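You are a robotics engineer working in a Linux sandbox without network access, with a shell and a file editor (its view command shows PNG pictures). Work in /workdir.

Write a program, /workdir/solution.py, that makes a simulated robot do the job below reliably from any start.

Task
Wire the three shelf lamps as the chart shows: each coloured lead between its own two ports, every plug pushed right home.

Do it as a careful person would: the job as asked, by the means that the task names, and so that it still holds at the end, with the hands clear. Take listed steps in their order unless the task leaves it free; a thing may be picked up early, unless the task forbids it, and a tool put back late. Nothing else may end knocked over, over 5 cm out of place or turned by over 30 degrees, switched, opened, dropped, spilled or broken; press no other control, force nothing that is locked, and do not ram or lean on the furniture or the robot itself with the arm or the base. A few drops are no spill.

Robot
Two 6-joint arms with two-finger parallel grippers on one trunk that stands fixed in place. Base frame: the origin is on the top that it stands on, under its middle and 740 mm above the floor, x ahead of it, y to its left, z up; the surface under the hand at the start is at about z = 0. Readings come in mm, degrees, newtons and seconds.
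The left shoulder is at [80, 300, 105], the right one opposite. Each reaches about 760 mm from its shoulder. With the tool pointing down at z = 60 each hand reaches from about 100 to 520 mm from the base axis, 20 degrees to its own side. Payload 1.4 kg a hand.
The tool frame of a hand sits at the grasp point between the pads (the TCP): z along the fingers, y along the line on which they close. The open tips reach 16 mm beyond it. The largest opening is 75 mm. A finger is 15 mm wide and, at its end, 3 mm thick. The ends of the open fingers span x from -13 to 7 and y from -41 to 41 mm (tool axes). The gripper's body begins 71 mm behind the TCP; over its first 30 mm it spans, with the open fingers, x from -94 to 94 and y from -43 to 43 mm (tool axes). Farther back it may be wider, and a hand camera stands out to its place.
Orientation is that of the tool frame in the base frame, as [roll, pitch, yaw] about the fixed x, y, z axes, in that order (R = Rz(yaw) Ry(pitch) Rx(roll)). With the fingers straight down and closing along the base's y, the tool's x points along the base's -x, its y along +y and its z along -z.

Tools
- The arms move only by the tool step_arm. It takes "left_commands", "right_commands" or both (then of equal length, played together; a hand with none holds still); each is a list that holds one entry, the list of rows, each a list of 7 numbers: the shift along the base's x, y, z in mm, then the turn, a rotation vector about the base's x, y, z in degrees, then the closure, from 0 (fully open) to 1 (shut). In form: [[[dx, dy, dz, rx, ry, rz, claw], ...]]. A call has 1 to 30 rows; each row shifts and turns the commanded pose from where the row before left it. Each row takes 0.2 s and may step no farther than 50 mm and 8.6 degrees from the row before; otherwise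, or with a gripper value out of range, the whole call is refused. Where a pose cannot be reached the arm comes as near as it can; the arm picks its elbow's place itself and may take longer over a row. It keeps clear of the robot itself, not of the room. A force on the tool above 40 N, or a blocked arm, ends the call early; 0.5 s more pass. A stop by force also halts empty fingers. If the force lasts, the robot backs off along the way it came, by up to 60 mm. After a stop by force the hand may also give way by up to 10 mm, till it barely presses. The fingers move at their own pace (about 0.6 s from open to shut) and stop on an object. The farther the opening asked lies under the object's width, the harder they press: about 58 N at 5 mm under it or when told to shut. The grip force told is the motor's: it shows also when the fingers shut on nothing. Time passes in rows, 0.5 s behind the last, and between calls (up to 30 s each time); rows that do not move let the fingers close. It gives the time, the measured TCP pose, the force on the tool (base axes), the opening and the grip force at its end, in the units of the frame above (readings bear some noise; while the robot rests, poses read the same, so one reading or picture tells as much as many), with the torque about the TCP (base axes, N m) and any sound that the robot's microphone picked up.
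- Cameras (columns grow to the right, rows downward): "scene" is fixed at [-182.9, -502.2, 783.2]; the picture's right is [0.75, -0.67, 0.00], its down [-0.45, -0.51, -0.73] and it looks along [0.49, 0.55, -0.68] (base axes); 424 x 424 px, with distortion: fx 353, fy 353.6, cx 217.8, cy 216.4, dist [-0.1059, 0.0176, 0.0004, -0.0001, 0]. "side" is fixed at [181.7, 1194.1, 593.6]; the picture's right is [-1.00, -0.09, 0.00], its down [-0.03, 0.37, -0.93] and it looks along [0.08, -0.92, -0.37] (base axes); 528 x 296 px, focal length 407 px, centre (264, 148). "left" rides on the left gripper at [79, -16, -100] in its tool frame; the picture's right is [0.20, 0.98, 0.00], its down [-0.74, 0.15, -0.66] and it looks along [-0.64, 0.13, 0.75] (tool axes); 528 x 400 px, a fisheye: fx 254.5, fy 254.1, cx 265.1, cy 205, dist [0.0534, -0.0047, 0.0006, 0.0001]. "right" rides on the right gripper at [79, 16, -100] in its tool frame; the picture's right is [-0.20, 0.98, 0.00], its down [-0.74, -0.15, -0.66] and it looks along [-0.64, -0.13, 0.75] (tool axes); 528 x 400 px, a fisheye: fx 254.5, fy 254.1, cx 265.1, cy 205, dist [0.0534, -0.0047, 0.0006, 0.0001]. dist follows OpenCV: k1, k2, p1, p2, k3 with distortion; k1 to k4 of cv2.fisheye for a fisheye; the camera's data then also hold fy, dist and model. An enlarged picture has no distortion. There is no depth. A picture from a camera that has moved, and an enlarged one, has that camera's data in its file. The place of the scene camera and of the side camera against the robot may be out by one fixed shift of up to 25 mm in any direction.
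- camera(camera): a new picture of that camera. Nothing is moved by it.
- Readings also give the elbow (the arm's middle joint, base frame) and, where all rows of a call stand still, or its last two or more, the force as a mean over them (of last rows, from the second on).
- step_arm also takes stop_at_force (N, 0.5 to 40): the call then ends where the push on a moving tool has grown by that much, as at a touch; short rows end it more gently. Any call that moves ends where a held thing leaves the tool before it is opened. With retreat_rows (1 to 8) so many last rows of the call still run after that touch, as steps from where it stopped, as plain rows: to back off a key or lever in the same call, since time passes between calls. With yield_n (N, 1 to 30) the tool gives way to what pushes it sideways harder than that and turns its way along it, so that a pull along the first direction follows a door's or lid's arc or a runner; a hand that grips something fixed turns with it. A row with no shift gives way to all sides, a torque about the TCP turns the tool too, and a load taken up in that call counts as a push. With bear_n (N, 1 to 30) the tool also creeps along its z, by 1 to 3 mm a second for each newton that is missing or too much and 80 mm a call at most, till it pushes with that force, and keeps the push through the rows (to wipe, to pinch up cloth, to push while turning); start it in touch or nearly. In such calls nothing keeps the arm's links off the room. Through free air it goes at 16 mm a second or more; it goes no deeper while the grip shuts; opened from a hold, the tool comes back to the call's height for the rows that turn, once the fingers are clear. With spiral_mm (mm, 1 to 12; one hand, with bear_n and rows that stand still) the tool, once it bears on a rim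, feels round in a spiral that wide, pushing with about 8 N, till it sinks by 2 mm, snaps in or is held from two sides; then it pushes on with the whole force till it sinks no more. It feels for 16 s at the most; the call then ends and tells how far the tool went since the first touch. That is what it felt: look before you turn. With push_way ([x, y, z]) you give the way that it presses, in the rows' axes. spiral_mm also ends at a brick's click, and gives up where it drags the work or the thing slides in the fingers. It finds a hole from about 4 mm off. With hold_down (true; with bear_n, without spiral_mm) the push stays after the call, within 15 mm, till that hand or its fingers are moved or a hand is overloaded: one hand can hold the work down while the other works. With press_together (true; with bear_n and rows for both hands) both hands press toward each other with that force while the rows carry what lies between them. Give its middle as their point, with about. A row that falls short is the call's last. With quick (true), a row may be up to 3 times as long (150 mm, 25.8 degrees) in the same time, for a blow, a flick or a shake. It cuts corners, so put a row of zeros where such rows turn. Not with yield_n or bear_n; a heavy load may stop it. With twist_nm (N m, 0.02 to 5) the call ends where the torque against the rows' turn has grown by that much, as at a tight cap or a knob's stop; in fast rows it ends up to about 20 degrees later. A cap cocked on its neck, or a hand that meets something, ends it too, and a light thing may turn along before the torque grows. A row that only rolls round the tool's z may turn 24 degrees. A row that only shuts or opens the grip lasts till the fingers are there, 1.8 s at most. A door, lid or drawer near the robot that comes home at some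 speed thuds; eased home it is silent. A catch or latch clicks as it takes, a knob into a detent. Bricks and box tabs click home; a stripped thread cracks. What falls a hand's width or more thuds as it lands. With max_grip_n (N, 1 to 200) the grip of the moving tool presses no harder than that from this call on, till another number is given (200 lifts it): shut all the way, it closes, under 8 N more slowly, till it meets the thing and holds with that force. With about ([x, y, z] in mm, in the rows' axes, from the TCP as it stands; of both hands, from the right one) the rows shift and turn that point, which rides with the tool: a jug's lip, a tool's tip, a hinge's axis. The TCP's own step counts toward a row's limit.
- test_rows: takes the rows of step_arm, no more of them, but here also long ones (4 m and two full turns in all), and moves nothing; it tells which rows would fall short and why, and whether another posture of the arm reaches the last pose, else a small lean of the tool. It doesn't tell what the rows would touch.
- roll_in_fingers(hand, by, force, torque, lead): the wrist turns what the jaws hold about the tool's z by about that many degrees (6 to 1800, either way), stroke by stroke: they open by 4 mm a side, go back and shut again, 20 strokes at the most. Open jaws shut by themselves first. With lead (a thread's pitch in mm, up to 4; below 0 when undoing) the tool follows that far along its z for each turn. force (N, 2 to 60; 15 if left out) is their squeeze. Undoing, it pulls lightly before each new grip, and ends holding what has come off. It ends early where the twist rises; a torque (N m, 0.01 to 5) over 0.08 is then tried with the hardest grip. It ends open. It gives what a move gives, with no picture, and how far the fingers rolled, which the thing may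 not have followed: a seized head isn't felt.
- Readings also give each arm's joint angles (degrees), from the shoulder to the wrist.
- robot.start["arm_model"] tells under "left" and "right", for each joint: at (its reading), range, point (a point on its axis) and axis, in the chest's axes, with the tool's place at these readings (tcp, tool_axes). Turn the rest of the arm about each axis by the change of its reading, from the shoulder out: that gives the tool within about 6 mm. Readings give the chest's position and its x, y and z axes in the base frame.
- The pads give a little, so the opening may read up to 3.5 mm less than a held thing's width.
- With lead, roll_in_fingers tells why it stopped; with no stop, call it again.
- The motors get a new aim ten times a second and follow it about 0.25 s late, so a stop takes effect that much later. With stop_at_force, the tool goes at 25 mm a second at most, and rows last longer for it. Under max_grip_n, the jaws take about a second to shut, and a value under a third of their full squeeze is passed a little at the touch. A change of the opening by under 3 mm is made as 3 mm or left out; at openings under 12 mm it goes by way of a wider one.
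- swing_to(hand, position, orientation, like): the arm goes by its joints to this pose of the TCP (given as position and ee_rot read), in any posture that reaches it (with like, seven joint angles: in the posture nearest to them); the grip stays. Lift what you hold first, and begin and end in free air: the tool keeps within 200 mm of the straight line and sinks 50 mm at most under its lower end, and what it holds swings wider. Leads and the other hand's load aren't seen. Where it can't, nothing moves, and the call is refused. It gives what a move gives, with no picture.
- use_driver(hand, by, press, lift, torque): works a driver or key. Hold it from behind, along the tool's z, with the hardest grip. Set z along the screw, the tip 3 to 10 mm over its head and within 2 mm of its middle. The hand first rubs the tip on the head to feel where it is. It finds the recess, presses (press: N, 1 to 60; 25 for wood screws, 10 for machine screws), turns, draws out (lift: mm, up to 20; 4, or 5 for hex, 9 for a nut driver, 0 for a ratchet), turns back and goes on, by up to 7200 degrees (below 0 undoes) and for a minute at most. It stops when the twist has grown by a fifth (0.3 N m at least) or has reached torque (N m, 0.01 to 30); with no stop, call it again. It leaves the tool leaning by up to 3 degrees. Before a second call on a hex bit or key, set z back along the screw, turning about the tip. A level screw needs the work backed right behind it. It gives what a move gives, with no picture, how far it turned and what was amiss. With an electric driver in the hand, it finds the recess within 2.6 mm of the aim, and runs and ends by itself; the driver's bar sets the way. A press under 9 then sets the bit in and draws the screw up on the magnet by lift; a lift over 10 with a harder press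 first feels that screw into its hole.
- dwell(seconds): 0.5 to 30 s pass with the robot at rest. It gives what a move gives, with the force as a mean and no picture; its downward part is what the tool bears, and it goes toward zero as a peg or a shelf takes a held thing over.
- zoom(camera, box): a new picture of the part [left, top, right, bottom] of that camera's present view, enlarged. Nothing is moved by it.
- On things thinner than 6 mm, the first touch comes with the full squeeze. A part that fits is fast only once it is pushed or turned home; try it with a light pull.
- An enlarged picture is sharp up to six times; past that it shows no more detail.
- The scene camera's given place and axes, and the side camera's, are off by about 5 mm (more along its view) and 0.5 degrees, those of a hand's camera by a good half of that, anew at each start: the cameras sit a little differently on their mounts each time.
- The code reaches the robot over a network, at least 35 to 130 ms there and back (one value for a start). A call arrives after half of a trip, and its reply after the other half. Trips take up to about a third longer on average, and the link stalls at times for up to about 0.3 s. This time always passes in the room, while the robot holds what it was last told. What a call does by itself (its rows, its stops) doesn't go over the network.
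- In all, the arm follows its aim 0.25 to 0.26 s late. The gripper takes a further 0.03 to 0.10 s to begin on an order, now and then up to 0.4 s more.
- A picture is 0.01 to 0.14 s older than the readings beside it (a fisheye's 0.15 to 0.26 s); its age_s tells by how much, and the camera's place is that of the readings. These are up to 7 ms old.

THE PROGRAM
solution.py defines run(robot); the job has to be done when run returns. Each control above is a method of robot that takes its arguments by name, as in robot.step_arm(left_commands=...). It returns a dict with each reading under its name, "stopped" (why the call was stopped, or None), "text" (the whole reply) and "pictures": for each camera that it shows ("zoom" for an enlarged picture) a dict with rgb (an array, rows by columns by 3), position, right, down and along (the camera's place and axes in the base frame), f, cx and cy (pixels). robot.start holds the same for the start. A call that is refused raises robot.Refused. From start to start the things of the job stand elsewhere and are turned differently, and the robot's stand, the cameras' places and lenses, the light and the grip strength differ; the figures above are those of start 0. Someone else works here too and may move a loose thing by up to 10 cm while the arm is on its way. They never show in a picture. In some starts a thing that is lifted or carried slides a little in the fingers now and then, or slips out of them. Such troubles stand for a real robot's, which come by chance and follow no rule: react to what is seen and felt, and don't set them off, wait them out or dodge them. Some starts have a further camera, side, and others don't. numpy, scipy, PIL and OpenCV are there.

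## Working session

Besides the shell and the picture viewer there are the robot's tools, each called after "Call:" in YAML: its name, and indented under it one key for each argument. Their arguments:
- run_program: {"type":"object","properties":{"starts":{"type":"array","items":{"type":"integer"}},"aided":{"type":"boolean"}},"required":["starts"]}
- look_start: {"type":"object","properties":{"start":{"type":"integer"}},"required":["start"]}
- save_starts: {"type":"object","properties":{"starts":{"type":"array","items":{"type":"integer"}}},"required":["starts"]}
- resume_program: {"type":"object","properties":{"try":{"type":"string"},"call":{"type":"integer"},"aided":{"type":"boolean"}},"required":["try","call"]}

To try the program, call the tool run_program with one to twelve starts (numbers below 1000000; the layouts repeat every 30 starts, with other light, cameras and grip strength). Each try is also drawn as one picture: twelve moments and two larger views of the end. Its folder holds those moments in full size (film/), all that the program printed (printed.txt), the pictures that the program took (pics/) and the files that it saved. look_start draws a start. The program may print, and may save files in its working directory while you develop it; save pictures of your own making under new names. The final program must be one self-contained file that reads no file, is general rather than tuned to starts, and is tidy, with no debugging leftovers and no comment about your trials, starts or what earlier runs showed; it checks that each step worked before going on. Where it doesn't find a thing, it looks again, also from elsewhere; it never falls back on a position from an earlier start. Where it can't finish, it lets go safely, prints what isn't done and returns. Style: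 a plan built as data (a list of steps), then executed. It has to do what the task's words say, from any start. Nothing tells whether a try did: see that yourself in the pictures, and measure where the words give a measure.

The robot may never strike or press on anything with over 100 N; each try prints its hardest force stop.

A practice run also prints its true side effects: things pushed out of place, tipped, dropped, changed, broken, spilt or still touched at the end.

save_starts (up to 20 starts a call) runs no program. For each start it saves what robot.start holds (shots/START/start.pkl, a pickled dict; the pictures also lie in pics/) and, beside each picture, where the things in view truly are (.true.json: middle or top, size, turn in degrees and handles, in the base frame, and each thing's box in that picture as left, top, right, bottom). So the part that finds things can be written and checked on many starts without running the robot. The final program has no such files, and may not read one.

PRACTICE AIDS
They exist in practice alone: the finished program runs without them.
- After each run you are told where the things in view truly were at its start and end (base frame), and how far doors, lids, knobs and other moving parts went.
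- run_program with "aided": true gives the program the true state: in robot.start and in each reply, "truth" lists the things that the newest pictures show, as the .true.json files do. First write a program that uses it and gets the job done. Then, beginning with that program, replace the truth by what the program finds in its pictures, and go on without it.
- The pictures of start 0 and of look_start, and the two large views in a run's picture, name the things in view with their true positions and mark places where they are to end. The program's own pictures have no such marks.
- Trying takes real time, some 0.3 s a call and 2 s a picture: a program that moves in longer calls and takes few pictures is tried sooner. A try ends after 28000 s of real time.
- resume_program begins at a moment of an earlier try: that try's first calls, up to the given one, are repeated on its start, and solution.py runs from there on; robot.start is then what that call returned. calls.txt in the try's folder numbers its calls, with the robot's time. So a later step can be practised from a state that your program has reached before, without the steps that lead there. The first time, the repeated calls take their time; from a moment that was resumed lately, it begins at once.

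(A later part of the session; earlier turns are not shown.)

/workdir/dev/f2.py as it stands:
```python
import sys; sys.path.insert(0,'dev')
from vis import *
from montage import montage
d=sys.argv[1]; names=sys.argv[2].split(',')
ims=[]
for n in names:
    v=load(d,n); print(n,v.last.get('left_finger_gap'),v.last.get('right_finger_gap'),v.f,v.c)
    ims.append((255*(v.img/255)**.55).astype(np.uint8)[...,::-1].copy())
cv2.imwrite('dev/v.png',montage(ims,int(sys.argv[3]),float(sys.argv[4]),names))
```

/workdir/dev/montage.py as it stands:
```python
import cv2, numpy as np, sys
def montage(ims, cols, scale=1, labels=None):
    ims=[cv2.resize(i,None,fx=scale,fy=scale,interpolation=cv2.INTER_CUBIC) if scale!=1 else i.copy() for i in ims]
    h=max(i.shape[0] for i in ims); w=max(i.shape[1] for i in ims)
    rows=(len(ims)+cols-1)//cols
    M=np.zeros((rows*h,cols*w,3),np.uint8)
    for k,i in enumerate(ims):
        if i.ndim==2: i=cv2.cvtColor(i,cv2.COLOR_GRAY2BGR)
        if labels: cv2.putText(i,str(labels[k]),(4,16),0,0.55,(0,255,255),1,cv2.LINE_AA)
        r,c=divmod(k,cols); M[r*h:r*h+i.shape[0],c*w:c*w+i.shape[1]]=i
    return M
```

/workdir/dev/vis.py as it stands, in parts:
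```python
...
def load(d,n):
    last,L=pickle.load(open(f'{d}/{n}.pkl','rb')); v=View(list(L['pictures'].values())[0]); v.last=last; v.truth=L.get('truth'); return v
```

```bash
cd /workdir; ls; ls dev runs; cat dev/base.py; cat dev/vis.py
```

```text
dev
pics
runs
shots
solution.py
start0
dev:
an1.py
base.py
bm.py
f1.py
f2.py
f3.py
f4.py
f5.py
f6.py
f7.py
montage.py
po.pkl
po2.pkl
rect.py
s0.png
scenes0.png
scenes12.png
scenes24.png
show.py
tri.py
v.png
vis.py

runs:
003_start0
004_start0
005_start0
006_start0
007_start0
008_start0
009_start0
009_start3
import numpy as np, pickle, cv2, time
from scipy.spatial.transform import Rotation as Rot
def rpy(a): return Rot.from_euler('xyz',a,degrees=True).as_matrix()
def rv(v): return Rot.from_rotvec(np.asarray(v,float),degrees=True).as_matrix()
def torv(R): return Rot.from_matrix(R).as_rotvec(degrees=True)
DOWN=np.diag([-1.,1.,-1.])
class Kin:
    def __init__(s,start,h):
        m=start['arm_model'][h]; k=[0,1,3,4,5,6]
        s.at=np.array(m['at'])[k]; s.lim=np.array(m['range'])[k]
        s.pt=np.array(m['point'])[k]+[0,0,105]; s.ax=np.array(m['axis'])[k]; s.ax/=np.linalg.norm(s.ax,axis=1)[:,None]
        s.p0=np.array(m['tcp'])+[0,0,105]; U,_,V=np.linalg.svd(np.array(m['tool_axes']).T); s.R0=U@V
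    def fk(s,q,jac=False):
        R=np.eye(3); t=np.zeros(3); A=[];P=[]
        for a,p,d in zip(s.ax,s.pt,q-s.at):
            A.append(R@a); P.append(R@p+t)
            Q=cv2.Rodrigues(a*np.radians(d))[0]; t=t+R@(p-Q@p); R=R@Q
        p=R@s.p0+t
        if jac: return p,R@s.R0,np.vstack([np.radians(np.cross(A,p-np.array(P))).T,np.array(A).T])
        return p,R@s.R0
    def ik(s,p,R,q=None):
        q=(s.at if q is None else q).copy()
        for i in range(40):
            p1,R1,J=s.fk(q,True); e=np.r_[p-p1,torv(R@R1.T)]
            if np.abs(e).max()<1e-4: break
            d=np.linalg.solve(J,e); q+=d*min(1,15/np.abs(d).max())
        return q
class X:
    def __init__(s,robot):
        s.r=robot; s.last=robot.start; s.log=[]
        s.claw={h:1-s.last[h+'_finger_gap']/75 for h in('left','right')}
        s.cmd={h:s.pose(h) for h in s.claw}
        s.kin={h:Kin(robot.start,h) for h in s.claw} if 'arm_model' in robot.start else None
    def pose(s,h): return np.array(s.last[h+'_position']), rpy(s.last[h+'_ee_rot'])
    def rows(s,h,dp,dr,claw=None,step=30,n=None):
        if claw is not None: s.claw[h]=claw
        n=n or int(max(1,np.ceil(np.linalg.norm(dp)/step),np.ceil(np.linalg.norm(dr)/6)))
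        return [[*(np.array(dp)/n).tolist(),*(np.array(dr)/n).tolist(),min(1,max(0,s.claw[h]))]]*n
    def step(s,h,rows,tag='',**k):
        L=s.last=s.r.step_arm(**{h+'_commands':[rows]},**k)
        p,R=s.cmd[h]
        for r in rows: p=p+r[:3]; R=rv(r[3:6])@R
        s.cmd[h]=p,R
        extra=[l for l in L['text'].split('\n') if not l.startswith(('right_','chest','left_','time')) and 'joints allow' not in l]
        if tag is not None or extra: print(tag,h[0],L['time'],'c',np.round(p,1),'p',L[h+'_position'],'r',L[h+'_ee_rot'],'F',L[h+'_contact_force'],'gap',L[h+'_finger_gap'],extra or '')
        s.log.append((h,tag,s.cmd[h],{k:v for k,v in L.items() if k not in('pictures','truth')}))
        return L
    def go(s,h,p,R,claw=None,tag='go',step=30,wait=2,**k):
        p0,R0=s.cmd[h]
        rows=s.rows(h,np.array(p)-p0,torv(R@R0.T),claw,step)
        return s.step(h,rows+s.rows(h,[0]*3,[0]*3)*wait,tag=tag,**k)
    def save(s,name,L):
        pickle.dump(L,open(name+'.pkl','wb'))
    def cam(s,c,name):
        L=s.r.camera(camera=c); s.save(name,(s.last,L)); return L
    def zoom(s,c,box,name):
        L=s.r.zoom(camera=c,box=box); s.save(name,(s.last,L)); return L
import numpy as np, cv2, pickle, glob
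from scipy.spatial.transform import Rotation as Rot
def rv(v): return Rot.from_rotvec(np.asarray(v,float),degrees=True).as_matrix()
def unit(v): return v/np.linalg.norm(v,axis=-1,keepdims=True)
class View:
    def __init__(s,p):
        s.rgb=p['rgb']; s.f=np.array([p['f'],p.get('fy',p['f'])]); s.c=np.array([p['cx'],p['cy']])
        s.model=p.get('model'); s.k=p.get('dist')
        U,_,V=np.linalg.svd(np.column_stack([p['right'],p['down'],p['along']])); s.R=U@V; s.p=np.array(p['position'],float)
        s.img=s.rgb.astype(np.float32)
    def pix(s,C):
        if s.model=='fisheye':
            r=np.hypot(C[...,0],C[...,1])+1e-9; t=np.arctan2(r,C[...,2]); t2=t*t
            m=C[...,:2]*(t*(1+t2*(s.k[0]+t2*(s.k[1]+t2*(s.k[2]+t2*s.k[3]))))/r)[...,None]
        else:
            m=C[...,:2]/np.maximum(C[...,2:],1e-3)
            if s.model=='radial':
                r2=(m*m).sum(-1,keepdims=True); m=m*(1+r2*(s.k[0]+r2*s.k[1]))
        return m*s.f+s.c-0.5
    def project(s,P,pose=None):
        R,p=pose or (s.R,s.p)
        return s.pix((P-p)@R)
    def sample(s,uv,img=None):
        img=s.img if img is None else img
        u=uv.reshape(-1,uv.shape[-2],2).astype(np.float32)
        o=cv2.remap(img,u[...,0],u[...,1],cv2.INTER_LINEAR,borderMode=cv2.BORDER_REPLICATE)
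        return o.reshape(uv.shape[:-1]+img.shape[2:])
def load(d,n):
    last,L=pickle.load(open(f'{d}/{n}.pkl','rb')); v=View(list(L['pictures'].values())[0]); v.last=last; v.truth=L.get('truth'); return v
```

```bash
cd /workdir; cat dev/bm.py; cat dev/f7.py; cat dev/show.py
```

```text
import sys; sys.path.insert(0,'/workdir/dev')
from vis import *
from scipy.optimize import least_squares
G0=dict(c0=337.5,c1=221.5,c2=100.5,c3=-60,c4=-221,c5=-325,w0=36,w1=46,w2=26,w3=84,w4=26,w5=26,top=62,base=12,depth=60,r=3,pz=34,px=-3,pl=391,pr=-370,pb=66,dp=22,sp=40,prad=1.5)
def boxes(G):
    B=[(np.array([0,G[f'c{i}']-G[f'w{i}'],G['base']]),np.array([G['depth'],G[f'c{i}']+G[f'w{i}'],G['top']]),G['r']) for i in range(6)]
    B.append((np.array([G['px'],G['pr'],0]),np.array([G['pb'],G['pl'],G['base']]),G['prad']))
    return B
def ports(G):
    y=[G['c0'],G['c1']+G['dp'],G['c1']-G['dp'],G['c2']]+[G['c3']+G['sp']*k for k in(1.5,.5,-.5,-1.5)]+[G['c4'],G['c5']]
    return np.array([[0,k,G['pz']] for k in y])
def edge_index(G,step=4):
    out=[]
    for b,(lo,hi,r) in enumerate(boxes(G)):
        for ax in range(3):
            o=[k for k in range(3) if k!=ax]; n=max(1,int((hi[ax]-lo[ax]-2*r-2)/step))
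            for s1 in(-1,1):
                for s2 in(-1,1):
                    for t in (np.arange(n)+.5)/n:
                        s=np.zeros(3); s[o[0]]=s1; s[o[1]]=s2; f=s.copy(); f[ax]=(2*t-1)*.94
                        out.append((b,ax,*s,*f))
    return np.array(out)
def sil(G,E,cam):
    B=boxes(G); lo=np.array([b[0] for b in B]); hi=np.array([b[1] for b in B]); r=np.array([b[2] for b in B])
    b=E[:,0].astype(int); D=np.eye(3)[E[:,1].astype(int)]; S=E[:,2:5]
    P=(lo+hi)[b]/2+E[:,5:8]*((hi-lo)[b]/2-r[b,None])
    n=unit(np.cross(D,P-cam)); n*=np.sign((n*S).sum(1))[:,None]
    ok=(n*S>=-1e-9).all(1)
    return P+n*r[b,None],D,n,ok
def hidden(G,P,cam,own):
    h=np.zeros(len(P),bool)
    for k,(lo,hi,r) in enumerate(boxes(G)):
        d=P-cam; t1=(lo+.8-cam)/d; t2=(hi-.8-cam)/d
        a=np.minimum(t1,t2).max(1); z=np.maximum(t1,t2).min(1)
        h|=(a<z)&(a<1)&(own!=k)
    return h
def grip_mask(v,hand):
    # rough: dark blob connected to bottom middle
    return None
def search(v,uv,n,L,img):
    t=np.stack([-n[:,1],n[:,0]],1); s=np.arange(-L-1,L+1.01,.5)
    pr=sum(v.sample(uv[:,None]+s[None,:,None]*n[:,None]+k*t[:,None],img) for k in(-2,-1,0,1,2))/5
    g=np.linalg.norm(pr[:,2:]-pr[:,:-2],axis=-1); s=s[1:-1]
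    w=g*np.exp(-.5*(s/L)**2); k=np.clip(w.argmax(1),1,len(s)-2); i=np.arange(len(k))
    a,b,c=g[i,k-1],g[i,k],g[i,k+1]
    ok=(b>=a)&(b>=c)
    return s[k]+.5*np.clip(.5*(a-c)/(a-2*b+c-1e-9),-1,1),b*ok
def find_port(v,pose,P,L):
    k=.25; m=int((L+6)/k); Y,Z=np.meshgrid(np.arange(-m,m+1)*k,np.arange(-m,m+1)*k)
    Q=P+np.stack([0*Y,Y,Z],-1); uv=v.project(Q,pose); h,w=v.img.shape[:2]
    if uv[m,m].min()<8 or uv[m,m,0]>w-9 or uv[m,m,1]>h-9: return None
    I=v.sample(uv,v.lum); r=np.hypot(*np.meshgrid(np.arange(-22,23)*k,np.arange(-22,23)*k))
    best=None
    for T in (np.clip((r-3.0)/.8,-.5,.5), np.exp(-.5*((r-3.3)/.45)**2)-.3*(r<2.8)):
        C=cv2.matchTemplate(I,T.astype(np.float32),cv2.TM_CCOEFF_NORMED); _,mx,_,(a,b)=cv2.minMaxLoc(C)
        if 0<a<C.shape[1]-1 and 0<b<C.shape[0]-1 and (best is None or mx>best[0]):
            f=lambda l,c,r:.5*(l-r)/(l-2*c+r)
            best=mx,P+k*np.array([0,a+f(*C[b,a-1:a+2])+22-m,b+f(*C[b-1:b+2,a])+22-m])
    if best and best[0]>.7: return v.project(best[1],pose),best[0]
def prep(v):
    v.sq=cv2.GaussianBlur(np.sqrt(v.img+4),(0,0),.8); v.lum=cv2.GaussianBlur(v.img.mean(2),(0,0),.5)
def measure(v,G,E,pose,L,Lp):
    P,D,n3,ok=sil(G,E,pose[1]); ok&=~hidden(G,P,pose[1],E[:,0])
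    uv=v.project(P,pose); h,w=v.img.shape[:2]
    ok&=(uv>L+3).all(1)&(uv[:,0]<w-L-4)&(uv[:,1]<h-L-4)&(((P-pose[1])@pose[0])[:,2]>10)
    if v.mask is not None: ok&=v.sample(uv[None],v.mask)[0]<.01
    i=np.flatnonzero(ok); t=unit(v.project(P[i]+D[i]*.1,pose)-uv[i]); n=np.stack([t[:,1],-t[:,0]],1)
    s,g=search(v,uv[i],n,L,v.sq); k=g>.35
    pp=[]
    for j,Q in enumerate(ports(G)):
        u=v.project(Q,pose)
        if v.mask is not None and v.sample(u[None,None],v.mask)[0,0]>.01: continue
        f=find_port(v,pose,Q,Lp)
        if f: pp.append((j,*f[0]))
    return i[k],(uv[i]+s[:,None]*n)[k],n[k],np.array(pp).reshape(-1,3)
def resid(v,G,E,pose,M):
    i,uv,n,pp=M
    P=sil(G,E[i],pose[1])[0]
    e=((v.project(P,pose)-uv)*n).sum(1)
    q=(v.project(ports(G)[pp[:,0].astype(int)],pose)-pp[:,1:]).ravel()
    return e,q
def bump(pose,x): return pose[0]@rv(x[:3]),pose[1]+x[3:]
def fit(v,G,E,pose,Ls=(12,8,5,3,2)):
    for L in Ls:
        M=measure(v,G,E,pose,L,max(2,L*.7))
        def f(x):
            e,q=resid(v,G,E,bump(pose,x),M); return np.r_[e,q,q,q,q,q,q,x[:3]*.1,x[3:]*.03]
        pose=bump(pose,least_squares(f,np.zeros(6),loss='cauchy',f_scale=L/5).x)
    return pose,M
def draw(v,G,E,pose,M=None,sc=1):
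    im=cv2.resize(v.rgb[...,::-1],None,fx=sc,fy=sc,interpolation=cv2.INTER_CUBIC).copy()
    P,D,n3,ok=sil(G,E,pose[1]); ok&=~hidden(G,P,pose[1],E[:,0])
    pt=lambda u:tuple(np.clip((u+.5)*sc*16-8,-1e6,1e6).astype(int))
    for u in v.project(P[ok],pose): cv2.circle(im,pt(u),12,(0,255,0),-1,cv2.LINE_AA,4)
    for u in v.project(ports(G),pose): cv2.circle(im,pt(u),16,(255,0,255),-1,cv2.LINE_AA,4)
    if M:
        for u in M[3][:,1:]: cv2.circle(im,pt(u),130*sc,(0,255,255),1,cv2.LINE_AA,4)
    return im
def mount(h):
    s=1 if h=='left' else -1
    a=unit(np.array([-.643,.1335*s,.754])); r=unit(np.array([.2032*s,.979,0])); r=unit(r-a*(a@r))
    return np.column_stack([r,np.cross(a,r),a]),np.array([78.8,-16.4*s,-100.2])
FING=[[(6,0,18),(6,2.5,18),(-6,0,18),(7,6.5,-8),(7,1,-8),(-20,1,-6)],
      [(7,6.5,-8),(7,1,-8),(-20,1,-6),(8,23,-44),(8,23,-62),(7,3.5,-62),(-60,5,-45),(-30,20,-50)]]
BODY=[(12,-44,-58),(12,44,-58),(12,44,-75),(12,-44,-75),(40,-44,-100),(40,44,-100)]
def grip_mask(v,h,gap,grow=4,off=(0,0,0)):
    m=np.zeros(v.img.shape[:2],np.uint8); R,p=mount(h); po=(R,p+off)
    parts=[(np.array(F)+[0,gap/2,0])*[1,s,1] for F in FING for s in(-1,1)]+[np.array(BODY,float)]
    for P in parts:
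        P=(P[:,None,None]+np.linspace(0,1,5)[:,None]*(P[None,:,None]-P[:,None,None])).reshape(-1,3)
        cv2.fillConvexPoly(m,cv2.convexHull(np.clip(v.project(P,po),-3000,3000).astype(np.int32)),1)
    k=int(grow*v.f[0]/130)*2+1
    return cv2.dilate(m,cv2.getStructuringElement(cv2.MORPH_ELLIPSE,(k,k))).astype(np.float32)
import sys; sys.path.insert(0,'dev')
from bm import *
from base import torv,rpy,Kin
np.set_printoptions(precision=2,suppress=True,linewidth=200)
d='runs/008_start0'
G,PO=pickle.load(open('dev/po2.pkl','rb')); st=pickle.load(open(d+'/start.pkl','rb')); log=pickle.load(open(d+'/log.pkl','rb'))
K={h:Kin(st,h) for h in('left','right')}
D=[]
for n in PO:
    if n[-1]=='b': continue
    v=load(d,n); h=n[:-2]; L=v.last
    q=K[h].ik(np.array(L[h+'_position']),rpy(L[h+'_ee_rot']),np.array(L[h+'_joint angles'])[[0,1,3,4,5,6]])
    c=[k for k in log if k[3]['time']==L['time']][0][2]; qc=K[h].ik(*c,q)
    D.append((n,h,q,PO[n],qc-q))
def res(x,mode):
    B=rv([0,0,x[2]]); O=np.array([438+x[0],24+x[1],0]); out=[]
    for n,h,q,(R,p),lag in D:
        y=x[3:][:24] if h=='left' else x[3:][24:]
        dq=y[:6].copy()
        if mode>=1: dq+=y[12:18]*(q-K[h].at)/100
        if mode>=2: dq+=y[18:24]*np.tanh(lag/.3)
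        t,T=K[h].fk(q+dq); Rm,pm=mount(h)
        out+=[B@p+O-(t+T@(pm+y[6:9])),2*torv(B@R@(T@rv(y[9:12])@Rm).T)]
    pri=np.r_[[.5]*6,[1/3]*3,[3]*3,[.3]*6,[1]*6]*.4
    return np.r_[np.concatenate(out),x[3:]*np.r_[pri,pri]]
for mode in (0,1,2):
    r=least_squares(res,np.zeros(51),args=(mode,)); e=r.fun[:len(D)*6].reshape(-1,6)/[1,1,1,2,2,2]
    print(mode,r.x[:3],'\n',r.x[3:].reshape(2,-1),'\n',e.std(0))
    if mode==0: print(e)
import sys,pickle,glob,cv2,numpy as np
sys.path.insert(0,'/workdir/dev')
from montage import montage
d=sys.argv[1]; names=sys.argv[2].split(','); cols=int(sys.argv[3]) if len(sys.argv)>3 else 2; sc=float(sys.argv[4]) if len(sys.argv)>4 else 1
ims=[]
for n in names:
    last,L=pickle.load(open(glob.glob(f'{d}/**/{n}.pkl',recursive=True)[0],'rb'))
    p=list(L['pictures'].values())[0]
    print(n,p['rgb'].shape,{k:v for k,v in p.items() if k in('f','cx','cy','position','age_s')})
    ims.append(p['rgb'][...,::-1].copy())
cv2.imwrite('/workdir/dev/v.png',montage(ims,cols,sc,names))
```

View /workdir/start0/pics/000_scene.png

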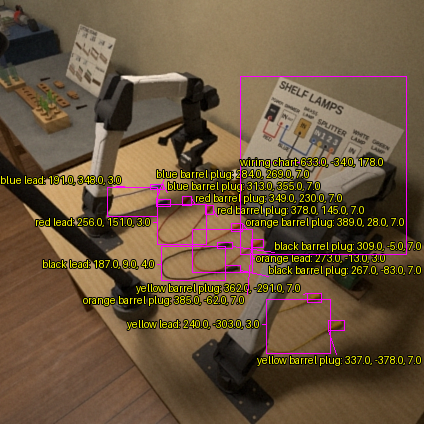

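```bash
cd /workdir; ls runs/008_start0 | head -60; python3 dev/show.py runs/008_start0 left1a,left1c,right2a,right2b 2 1; cat shots/0/pics/000_left.true.json | head -60; python3 -c "
import pickle;s=pickle.load(open('shots/0/start.pkl','rb'));print(s.keys());print(s['arm_model']['left']);print(s['text'])"
```

```text
calls.txt
d0.pkl
d1.pkl
d2.pkl
film
film.png
g1.pkl
g2.pkl
g3.pkl
left0a.pkl
left0b.pkl
left0c.pkl
left1a.pkl
left1b.pkl
left1c.pkl
left2a.pkl
left2b.pkl
left2c.pkl
left3a.pkl
left3b.pkl
left3c.pkl
left4a.pkl
left4b.pkl
left4c.pkl
log.pkl
pics
printed.txt
right0a.pkl
right0b.pkl
right0c.pkl
right1a.pkl
right1b.pkl
right1c.pkl
right2a.pkl
right2b.pkl
right2c.pkl
right3a.pkl
right3b.pkl
right3c.pkl
right4a.pkl
right4b.pkl
right4c.pkl
right5a.pkl
right5b.pkl
right5c.pkl
s0.pkl
s1.pkl
s2.pkl
s3.pkl
s4.pkl
solution.py
start.pkl
left1a (400, 528, 3) {'position': array([272.8, 201.7,  94.4]), 'f': 254.5, 'cx': 265.1, 'cy': 205.0, 'age_s': 0.223}
left1c (400, 528, 3) {'position': array([232.4, 208.1, 170.9]), 'f': 254.5, 'cx': 265.1, 'cy': 205.0, 'age_s': 0.234}
right2a (400, 528, 3) {'position': array([ 267.1, -154.1,   84.8]), 'f': 254.5, 'cx': 265.1, 'cy': 205.0, 'age_s': 0.234}
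right2b (528, 528, 3) {'position': array([ 267.1, -154.1,   84.8]), 'f': 283.2, 'cx': 266.1, 'cy': 281.6, 'age_s': 0.23}
{"time_s": 0.0, "things": [{"name": "red lead", "centre": [256.0, 151.0, 3.0], "corners": [[330.0, 224.0, 6.0], [187.0, 162.0, 2.0], [205.0, 104.0, 2.0], [359.0, 139.0, 6.0]], "top_z": 6.0, "box": [22, -100, 226, 66]}, {"name": "red barrel plug", "centre": [349.0, 230.0, 7.0], "size": [13.0, 13.0, 46.0], "yaw": -71.0, "tilt": 90, "foot_top_z": [0.0, 13.0], "box": [196, 10, 225, 68]}, {"name": "red barrel plug", "centre": [378.0, 145.0, 7.0], "size": [13.0, 13.0, 46.0], "yaw": -71.0, "tilt": 90, "foot_top_z": [0.0, 13.0], "box": [95, 33, 135, 91]}, {"name": "blue lead", "centre": [191.0, 348.0, 3.0], "corners": [[143.0, 397.0, 2.0], [119.0, 340.0, 2.0], [265.0, 276.0, 6.0], [293.0, 361.0, 6.0]], "top_z": 6.0, "box": [290, -101, 517, 57]}, {"name": "blue barrel plug", "centre": [313.0, 355.0, 7.0], "size": [13.0, 13.0, 46.0], "yaw": -109.0, "tilt": 90, "foot_top_z": [0.0, 13.0], "box": [349, 8, 406, 67]}, {"name": "blue barrel plug", "centre": [284.0, 269.0, 7.0], "size": [13.0, 13.0, 46.0], "yaw": -109.0, "tilt": 90, "foot_top_z": [0.0, 13.0], "box": [261, -59, 306, -5]}, {"name": "yellow lead", "centre": [240.0, -303.0, 3.0], "corners": [[186.0, -257.0, 2.0], [177.0, -320.0, 2.0], [317.0, -372.0, 6.0], [342.0, -285.0, 6.0]], "top_z": 6.0}, {"name": "yellow barrel plug", "centre": [362.0, -291.0, 7.0], "size": [13.0, 13.0, 46.0], "yaw": -106.0, "tilt": 90, "foot_top_z": [0.0, 13.0]}, {"name": "yellow barrel plug", "centre": [337.0, -378.0, 7.0], "size": [13.0, 13.0, 46.0], "yaw": -106.0, "tilt": 90, "foot_top_z": [0.0, 13.0]}, {"name": "black lead", "centre": [187.0, 9.0, 4.0], "corners": [[143.0, 67.0, 2.0], [116.0, 14.0, 2.0], [249.0, -73.0, 6.0], [290.0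, 5.0, 7.0]], "top_z": 7.0}, {"name": "black barrel plug", "centre": [309.0, -5.0, 7.0], "size": [13.0, 13.0, 46.0], "yaw": -116.0, "tilt": 89, "foot_top_z": [0.0, 14.0], "box": [-5, -9, 12, 19]}, {"name": "black barrel plug", "centre": [267.0, -83.0, 7.0], "size": [13.0, 13.0, 46.0], "yaw": -118.0, "tilt": 90, "foot_top_z": [0.0, 13.0]}, {"name": "orange lead", "centre": [273.0, -13.0, 3.0], "corners": [[210.0, 18.0, 2.0], [212.0, -42.0, 2.0], [364.0, -61.0, 6.0], [368.0, 29.0, 6.0]], "top_z": 6.0, "box": [-20, -64, 77, 71]}, {"name": "orange barrel plug", "centre": [389.0, 28.0, 7.0], "size": [13.0, 13.0, 46.0], "yaw": -93.0, "tilt": 90, "foot_top_z": [0.0, 13.0], "box": [10, 40, 45, 97]}, {"name": "orange barrel plug", "centre": [385.0, -62.0, 7.0], "size": [13.0, 13.0, 46.0], "yaw": -93.0, "tilt": 90, "foot_top_z": [0.0, 13.0], "box": [-28, 48, -3, 92]}, {"name": "wiring chart", "centre": [633.0, -34.0, 178.0], "size": [420.0, 193.0, 355.0], "yaw": -92.0, "tilt": 0, "foot_top_z": [0.0, 355.0], "box": [-40, 141, 196, 506]}]}dict_keys(['stopped', 'text', 'time', 'left_position', 'left_ee_rot', 'left_contact_force', 'left_wrist_torque', 'left_finger_gap', 'left_finger_force', 'left_joint angles', 'left_elbow', 'right_position', 'right_ee_rot', 'right_contact_force', 'right_wrist_torque', 'right_finger_gap', 'right_finger_force', 'right_joint angles', 'right_elbow', 'chest position', 'chest axes', 'pictures', 'arm_model'])
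{'at': [0.56, 24.82, 0.0, 76.36, 78.68, 89.03, 1.1], 'range': [[-148.0, 173.0], [-88.0, 118.0], [0.0, 0.0], [2.0, 175.0], [-88.0, 88.0], [2.0, 178.0], [-118.0, 118.0]], 'point': [[60.0, 300.0, -40.9], [80.0, 299.8, 0.0], [80.0, 299.8, 0.0], [190.8, 298.7, 239.7], [442.8, 296.3, 251.0], [482.5, 295.9, 177.1], [443.0, 295.7, 141.7]], 'axis': [[0.0, 0.0, -1.0], [0.0097, 1.0, 0.0], [0.0, 0.0, 0.0], [0.0097, 1.0, 0.0], [0.0097, 1.0, 0.0], [1.0, -0.0097, 0.0024], [-0.0023, 0.0169, 0.9999]], 'slides': [False, False, False, False, False, False, False], 'tcp': [399.3, 293.1, 10.7], 'tool_axes': [[-1.0, -0.0095, -0.0021], [-0.0095, 0.9998, -0.0169], [0.0023, -0.0169, -0.9999]]}
time: 0.0
left_position: [399.3, 293.1, 116.0]
left_ee_rot: [-179.0, 0.1, -179.5]
left_contact_force: [0.9, 0.1, -0.6]
left_wrist_torque: [0.01, -0.02, 0.01]
left_finger_gap: 75.0
left_finger_force: 0.0
left_joint angles: [0.6, 24.8, 0.0, 76.4, 78.7, 89.0, 1.1]
left_elbow: [190.9, 299.1, 345.0]
right_position: [399.3, -292.5, 122.7]
right_ee_rot: [178.9, -0.5, 179.6]
right_contact_force: [-0.4, -0.4, 0.4]
right_wrist_torque: [0.01, -0.03, 0.02]
right_finger_gap: 75.0
right_finger_force: 0.0
right_joint angles: [0.6, 25.6, 0.0, 73.8, 81.1, 88.9, 1.0]
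right_elbow: [194.0, -299.0, 342.9]
chest position: [0.1, -0.2, 104.9]
chest axes: [[1.0, 0.0, 0.0], [0.0, 1.0, 0.0], [0.0, 0.0, 1.0]]
```

View /workdir/dev/v.png

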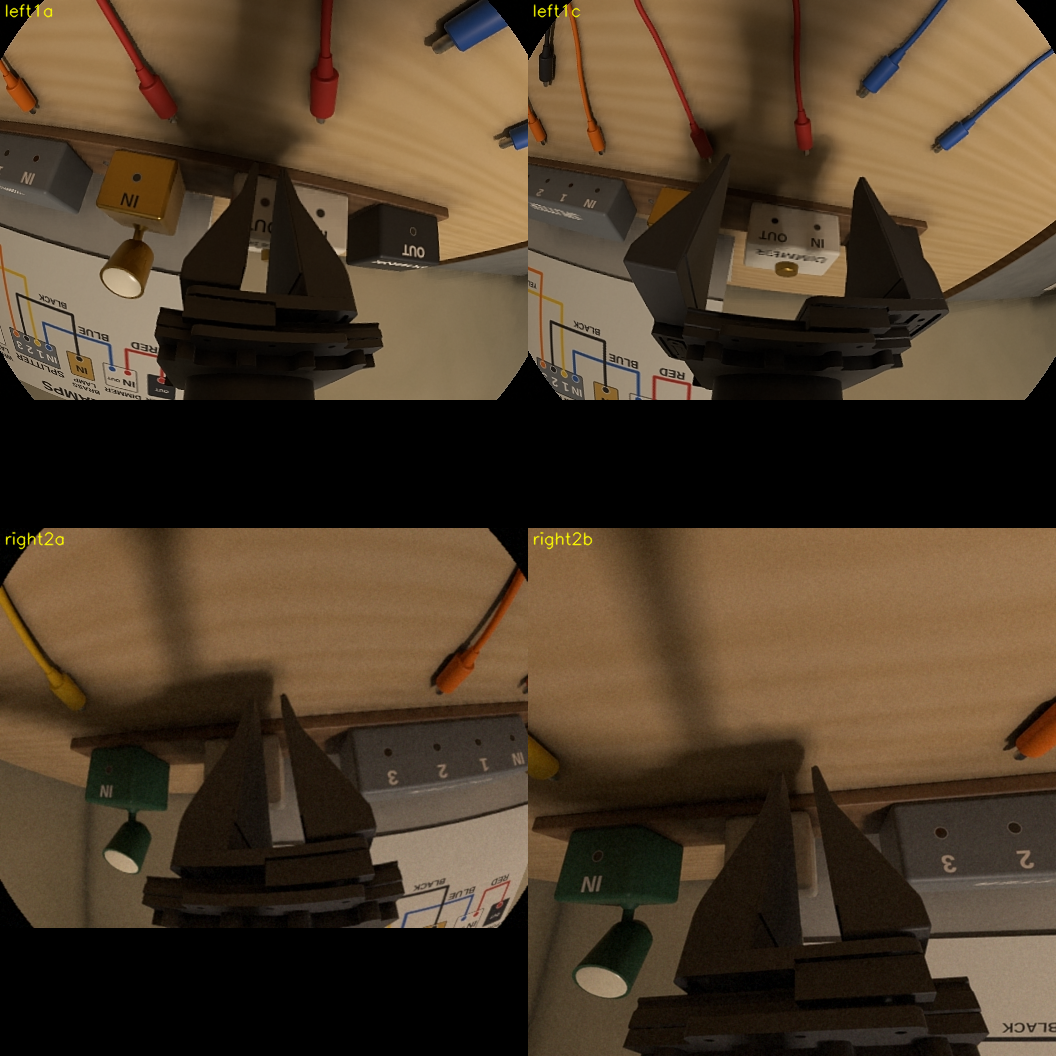

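```bash
cd /workdir; cat dev/montage.py; python3 - <<'E'
import sys,cv2,numpy as np
sys.path.insert(0,'dev')
from montage import montage
import pickle
ims=[];nm=[]
for s in range(30):
    st=pickle.load(open(f'shots/{s}/start.pkl','rb'))
    ims.append(st['pictures']['left']['rgb'][:260,:,::-1].copy()); nm.append(str(s))
cv2.imwrite('dev/v.png',montage(ims,4,.68,nm))
E
```

```text
import cv2, numpy as np, sys
def montage(ims, cols, scale=1, labels=None):
    ims=[cv2.resize(i,None,fx=scale,fy=scale,interpolation=cv2.INTER_CUBIC) if scale!=1 else i.copy() for i in ims]
    h=max(i.shape[0] for i in ims); w=max(i.shape[1] for i in ims)
    rows=(len(ims)+cols-1)//cols
    M=np.zeros((rows*h,cols*w,3),np.uint8)
    for k,i in enumerate(ims):
        if i.ndim==2: i=cv2.cvtColor(i,cv2.COLOR_GRAY2BGR)
        if labels: cv2.putText(i,str(labels[k]),(4,16),0,0.55,(0,255,255),1,cv2.LINE_AA)
        r,c=divmod(k,cols); M[r*h:r*h+i.shape[0],c*w:c*w+i.shape[1]]=i
    return M
```

View /workdir/dev/v.png

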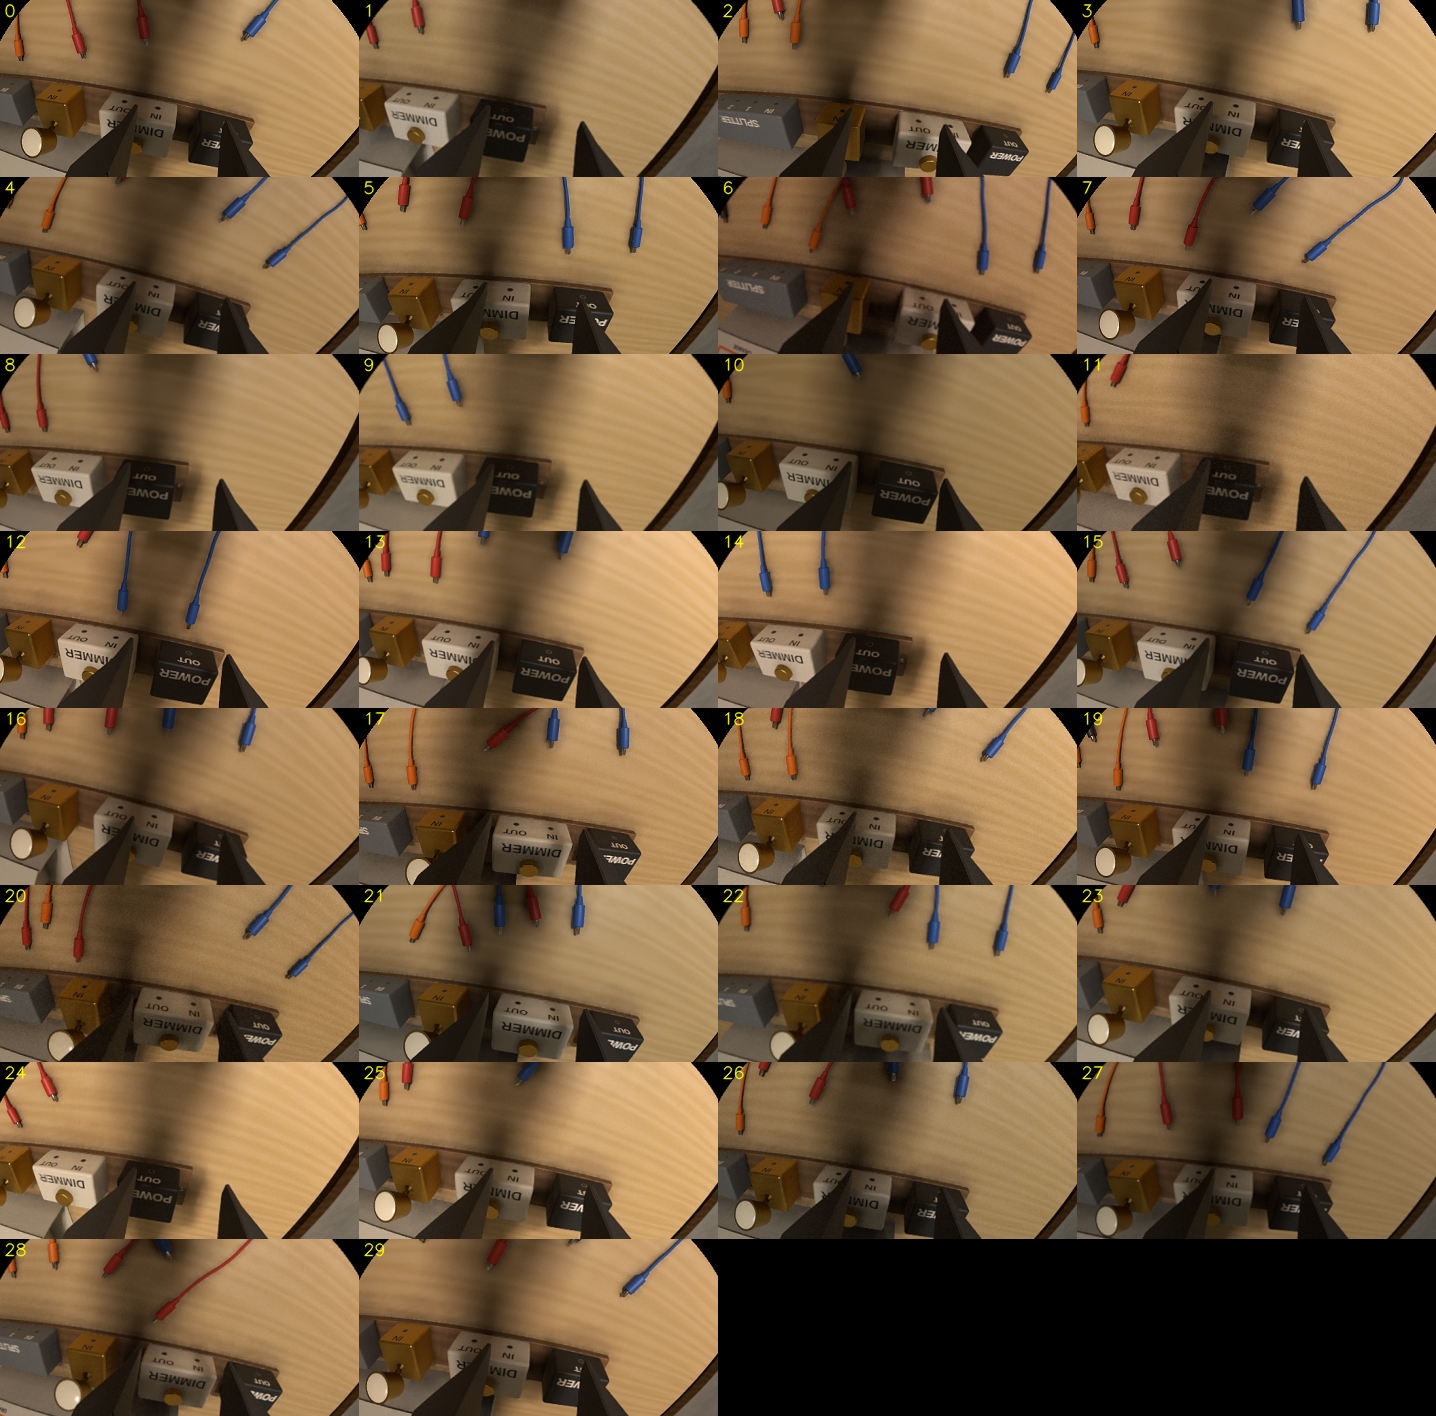

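```bash
cd /workdir; ls runs/009_start0; tail -22 runs/009_start0/solution.py; python3 dev/f2.py runs/009_start0 left0a,left0b,left0c,left2a,left2b,left2c 3 .9
```

```text
calls.txt
film
film.png
left0a.pkl
left0b.pkl
left1a.pkl
left1b.pkl
left2a.pkl
left2b.pkl
left2c.pkl
left3a.pkl
left3b.pkl
left3c.pkl
pics
printed.txt
right0a.pkl
right0b.pkl
right1a.pkl
right1b.pkl
right2a.pkl
right2b.pkl
right2c.pkl
right3a.pkl
right3b.pkl
right3c.pkl
solution.py
start.pkl
        s.log.append((h,tag,s.cmd[h],{k:v for k,v in L.items() if k not in('pictures','truth')}))
        return L
    def go(s,h,p,R,claw=None,tag='go',step=30,wait=2,**k):
        p0,R0=s.cmd[h]
        rows=s.rows(h,np.array(p)-p0,torv(R@R0.T),claw,step)
        return s.step(h,rows+s.rows(h,[0]*3,[0]*3)*wait,tag=tag,**k)
    def save(s,name,L):
        pickle.dump(L,open(name+'.pkl','wb'))
    def cam(s,c,name):
        L=s.r.camera(camera=c); s.save(name,(s.last,L)); return L
    def zoom(s,c,box,name):
        L=s.r.zoom(camera=c,box=box); s.save(name,(s.last,L)); return L
def run(robot):
    x=X(robot); x.save('start',robot.start)
    for h,sg in (('left',1),('right',-1)):
        x.go(h,[330,sg*300,130],DOWN)
        x.go(h,[200,sg*560,110],rv([0,0,sg*70])@rv([0,15,0])@DOWN)
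        for i,c in enumerate((0,.6,.84,1)):
            x.go(h,*x.cmd[h],c,wait=5)
            x.cam(h,f'{h}{i}a')
            x.zoom(h,[174,120,354,300],f'{h}{i}b')
            if i>1: x.zoom(h,[229,140,299,210],f'{h}{i}c')
left0a 75.0 75.0 [254.5 254.1] [265.1 205. ]
left0b 75.0 75.0 [690.5 690.5] [267.3 248.1]Traceback (most recent call last):
  File "/workdir/dev/f2.py", line 7, in <module>
    v=load(d,n); print(n,v.last.get('left_finger_gap'),v.last.get('right_finger_gap'),v.f,v.c)
  File "/workdir/dev/vis.py", line 29, in load
    last,L=pickle.load(open(f'{d}/{n}.pkl','rb')); v=View(list(L['pictures'].values())[0]); v.last=last; v.truth=L.get('truth'); return v
                       ~~~~^^^^^^^^^^^^^^^^^^^^^
FileNotFoundError: [Errno 2] No such file or directory: 'runs/009_start0/left0c.pkl'
```

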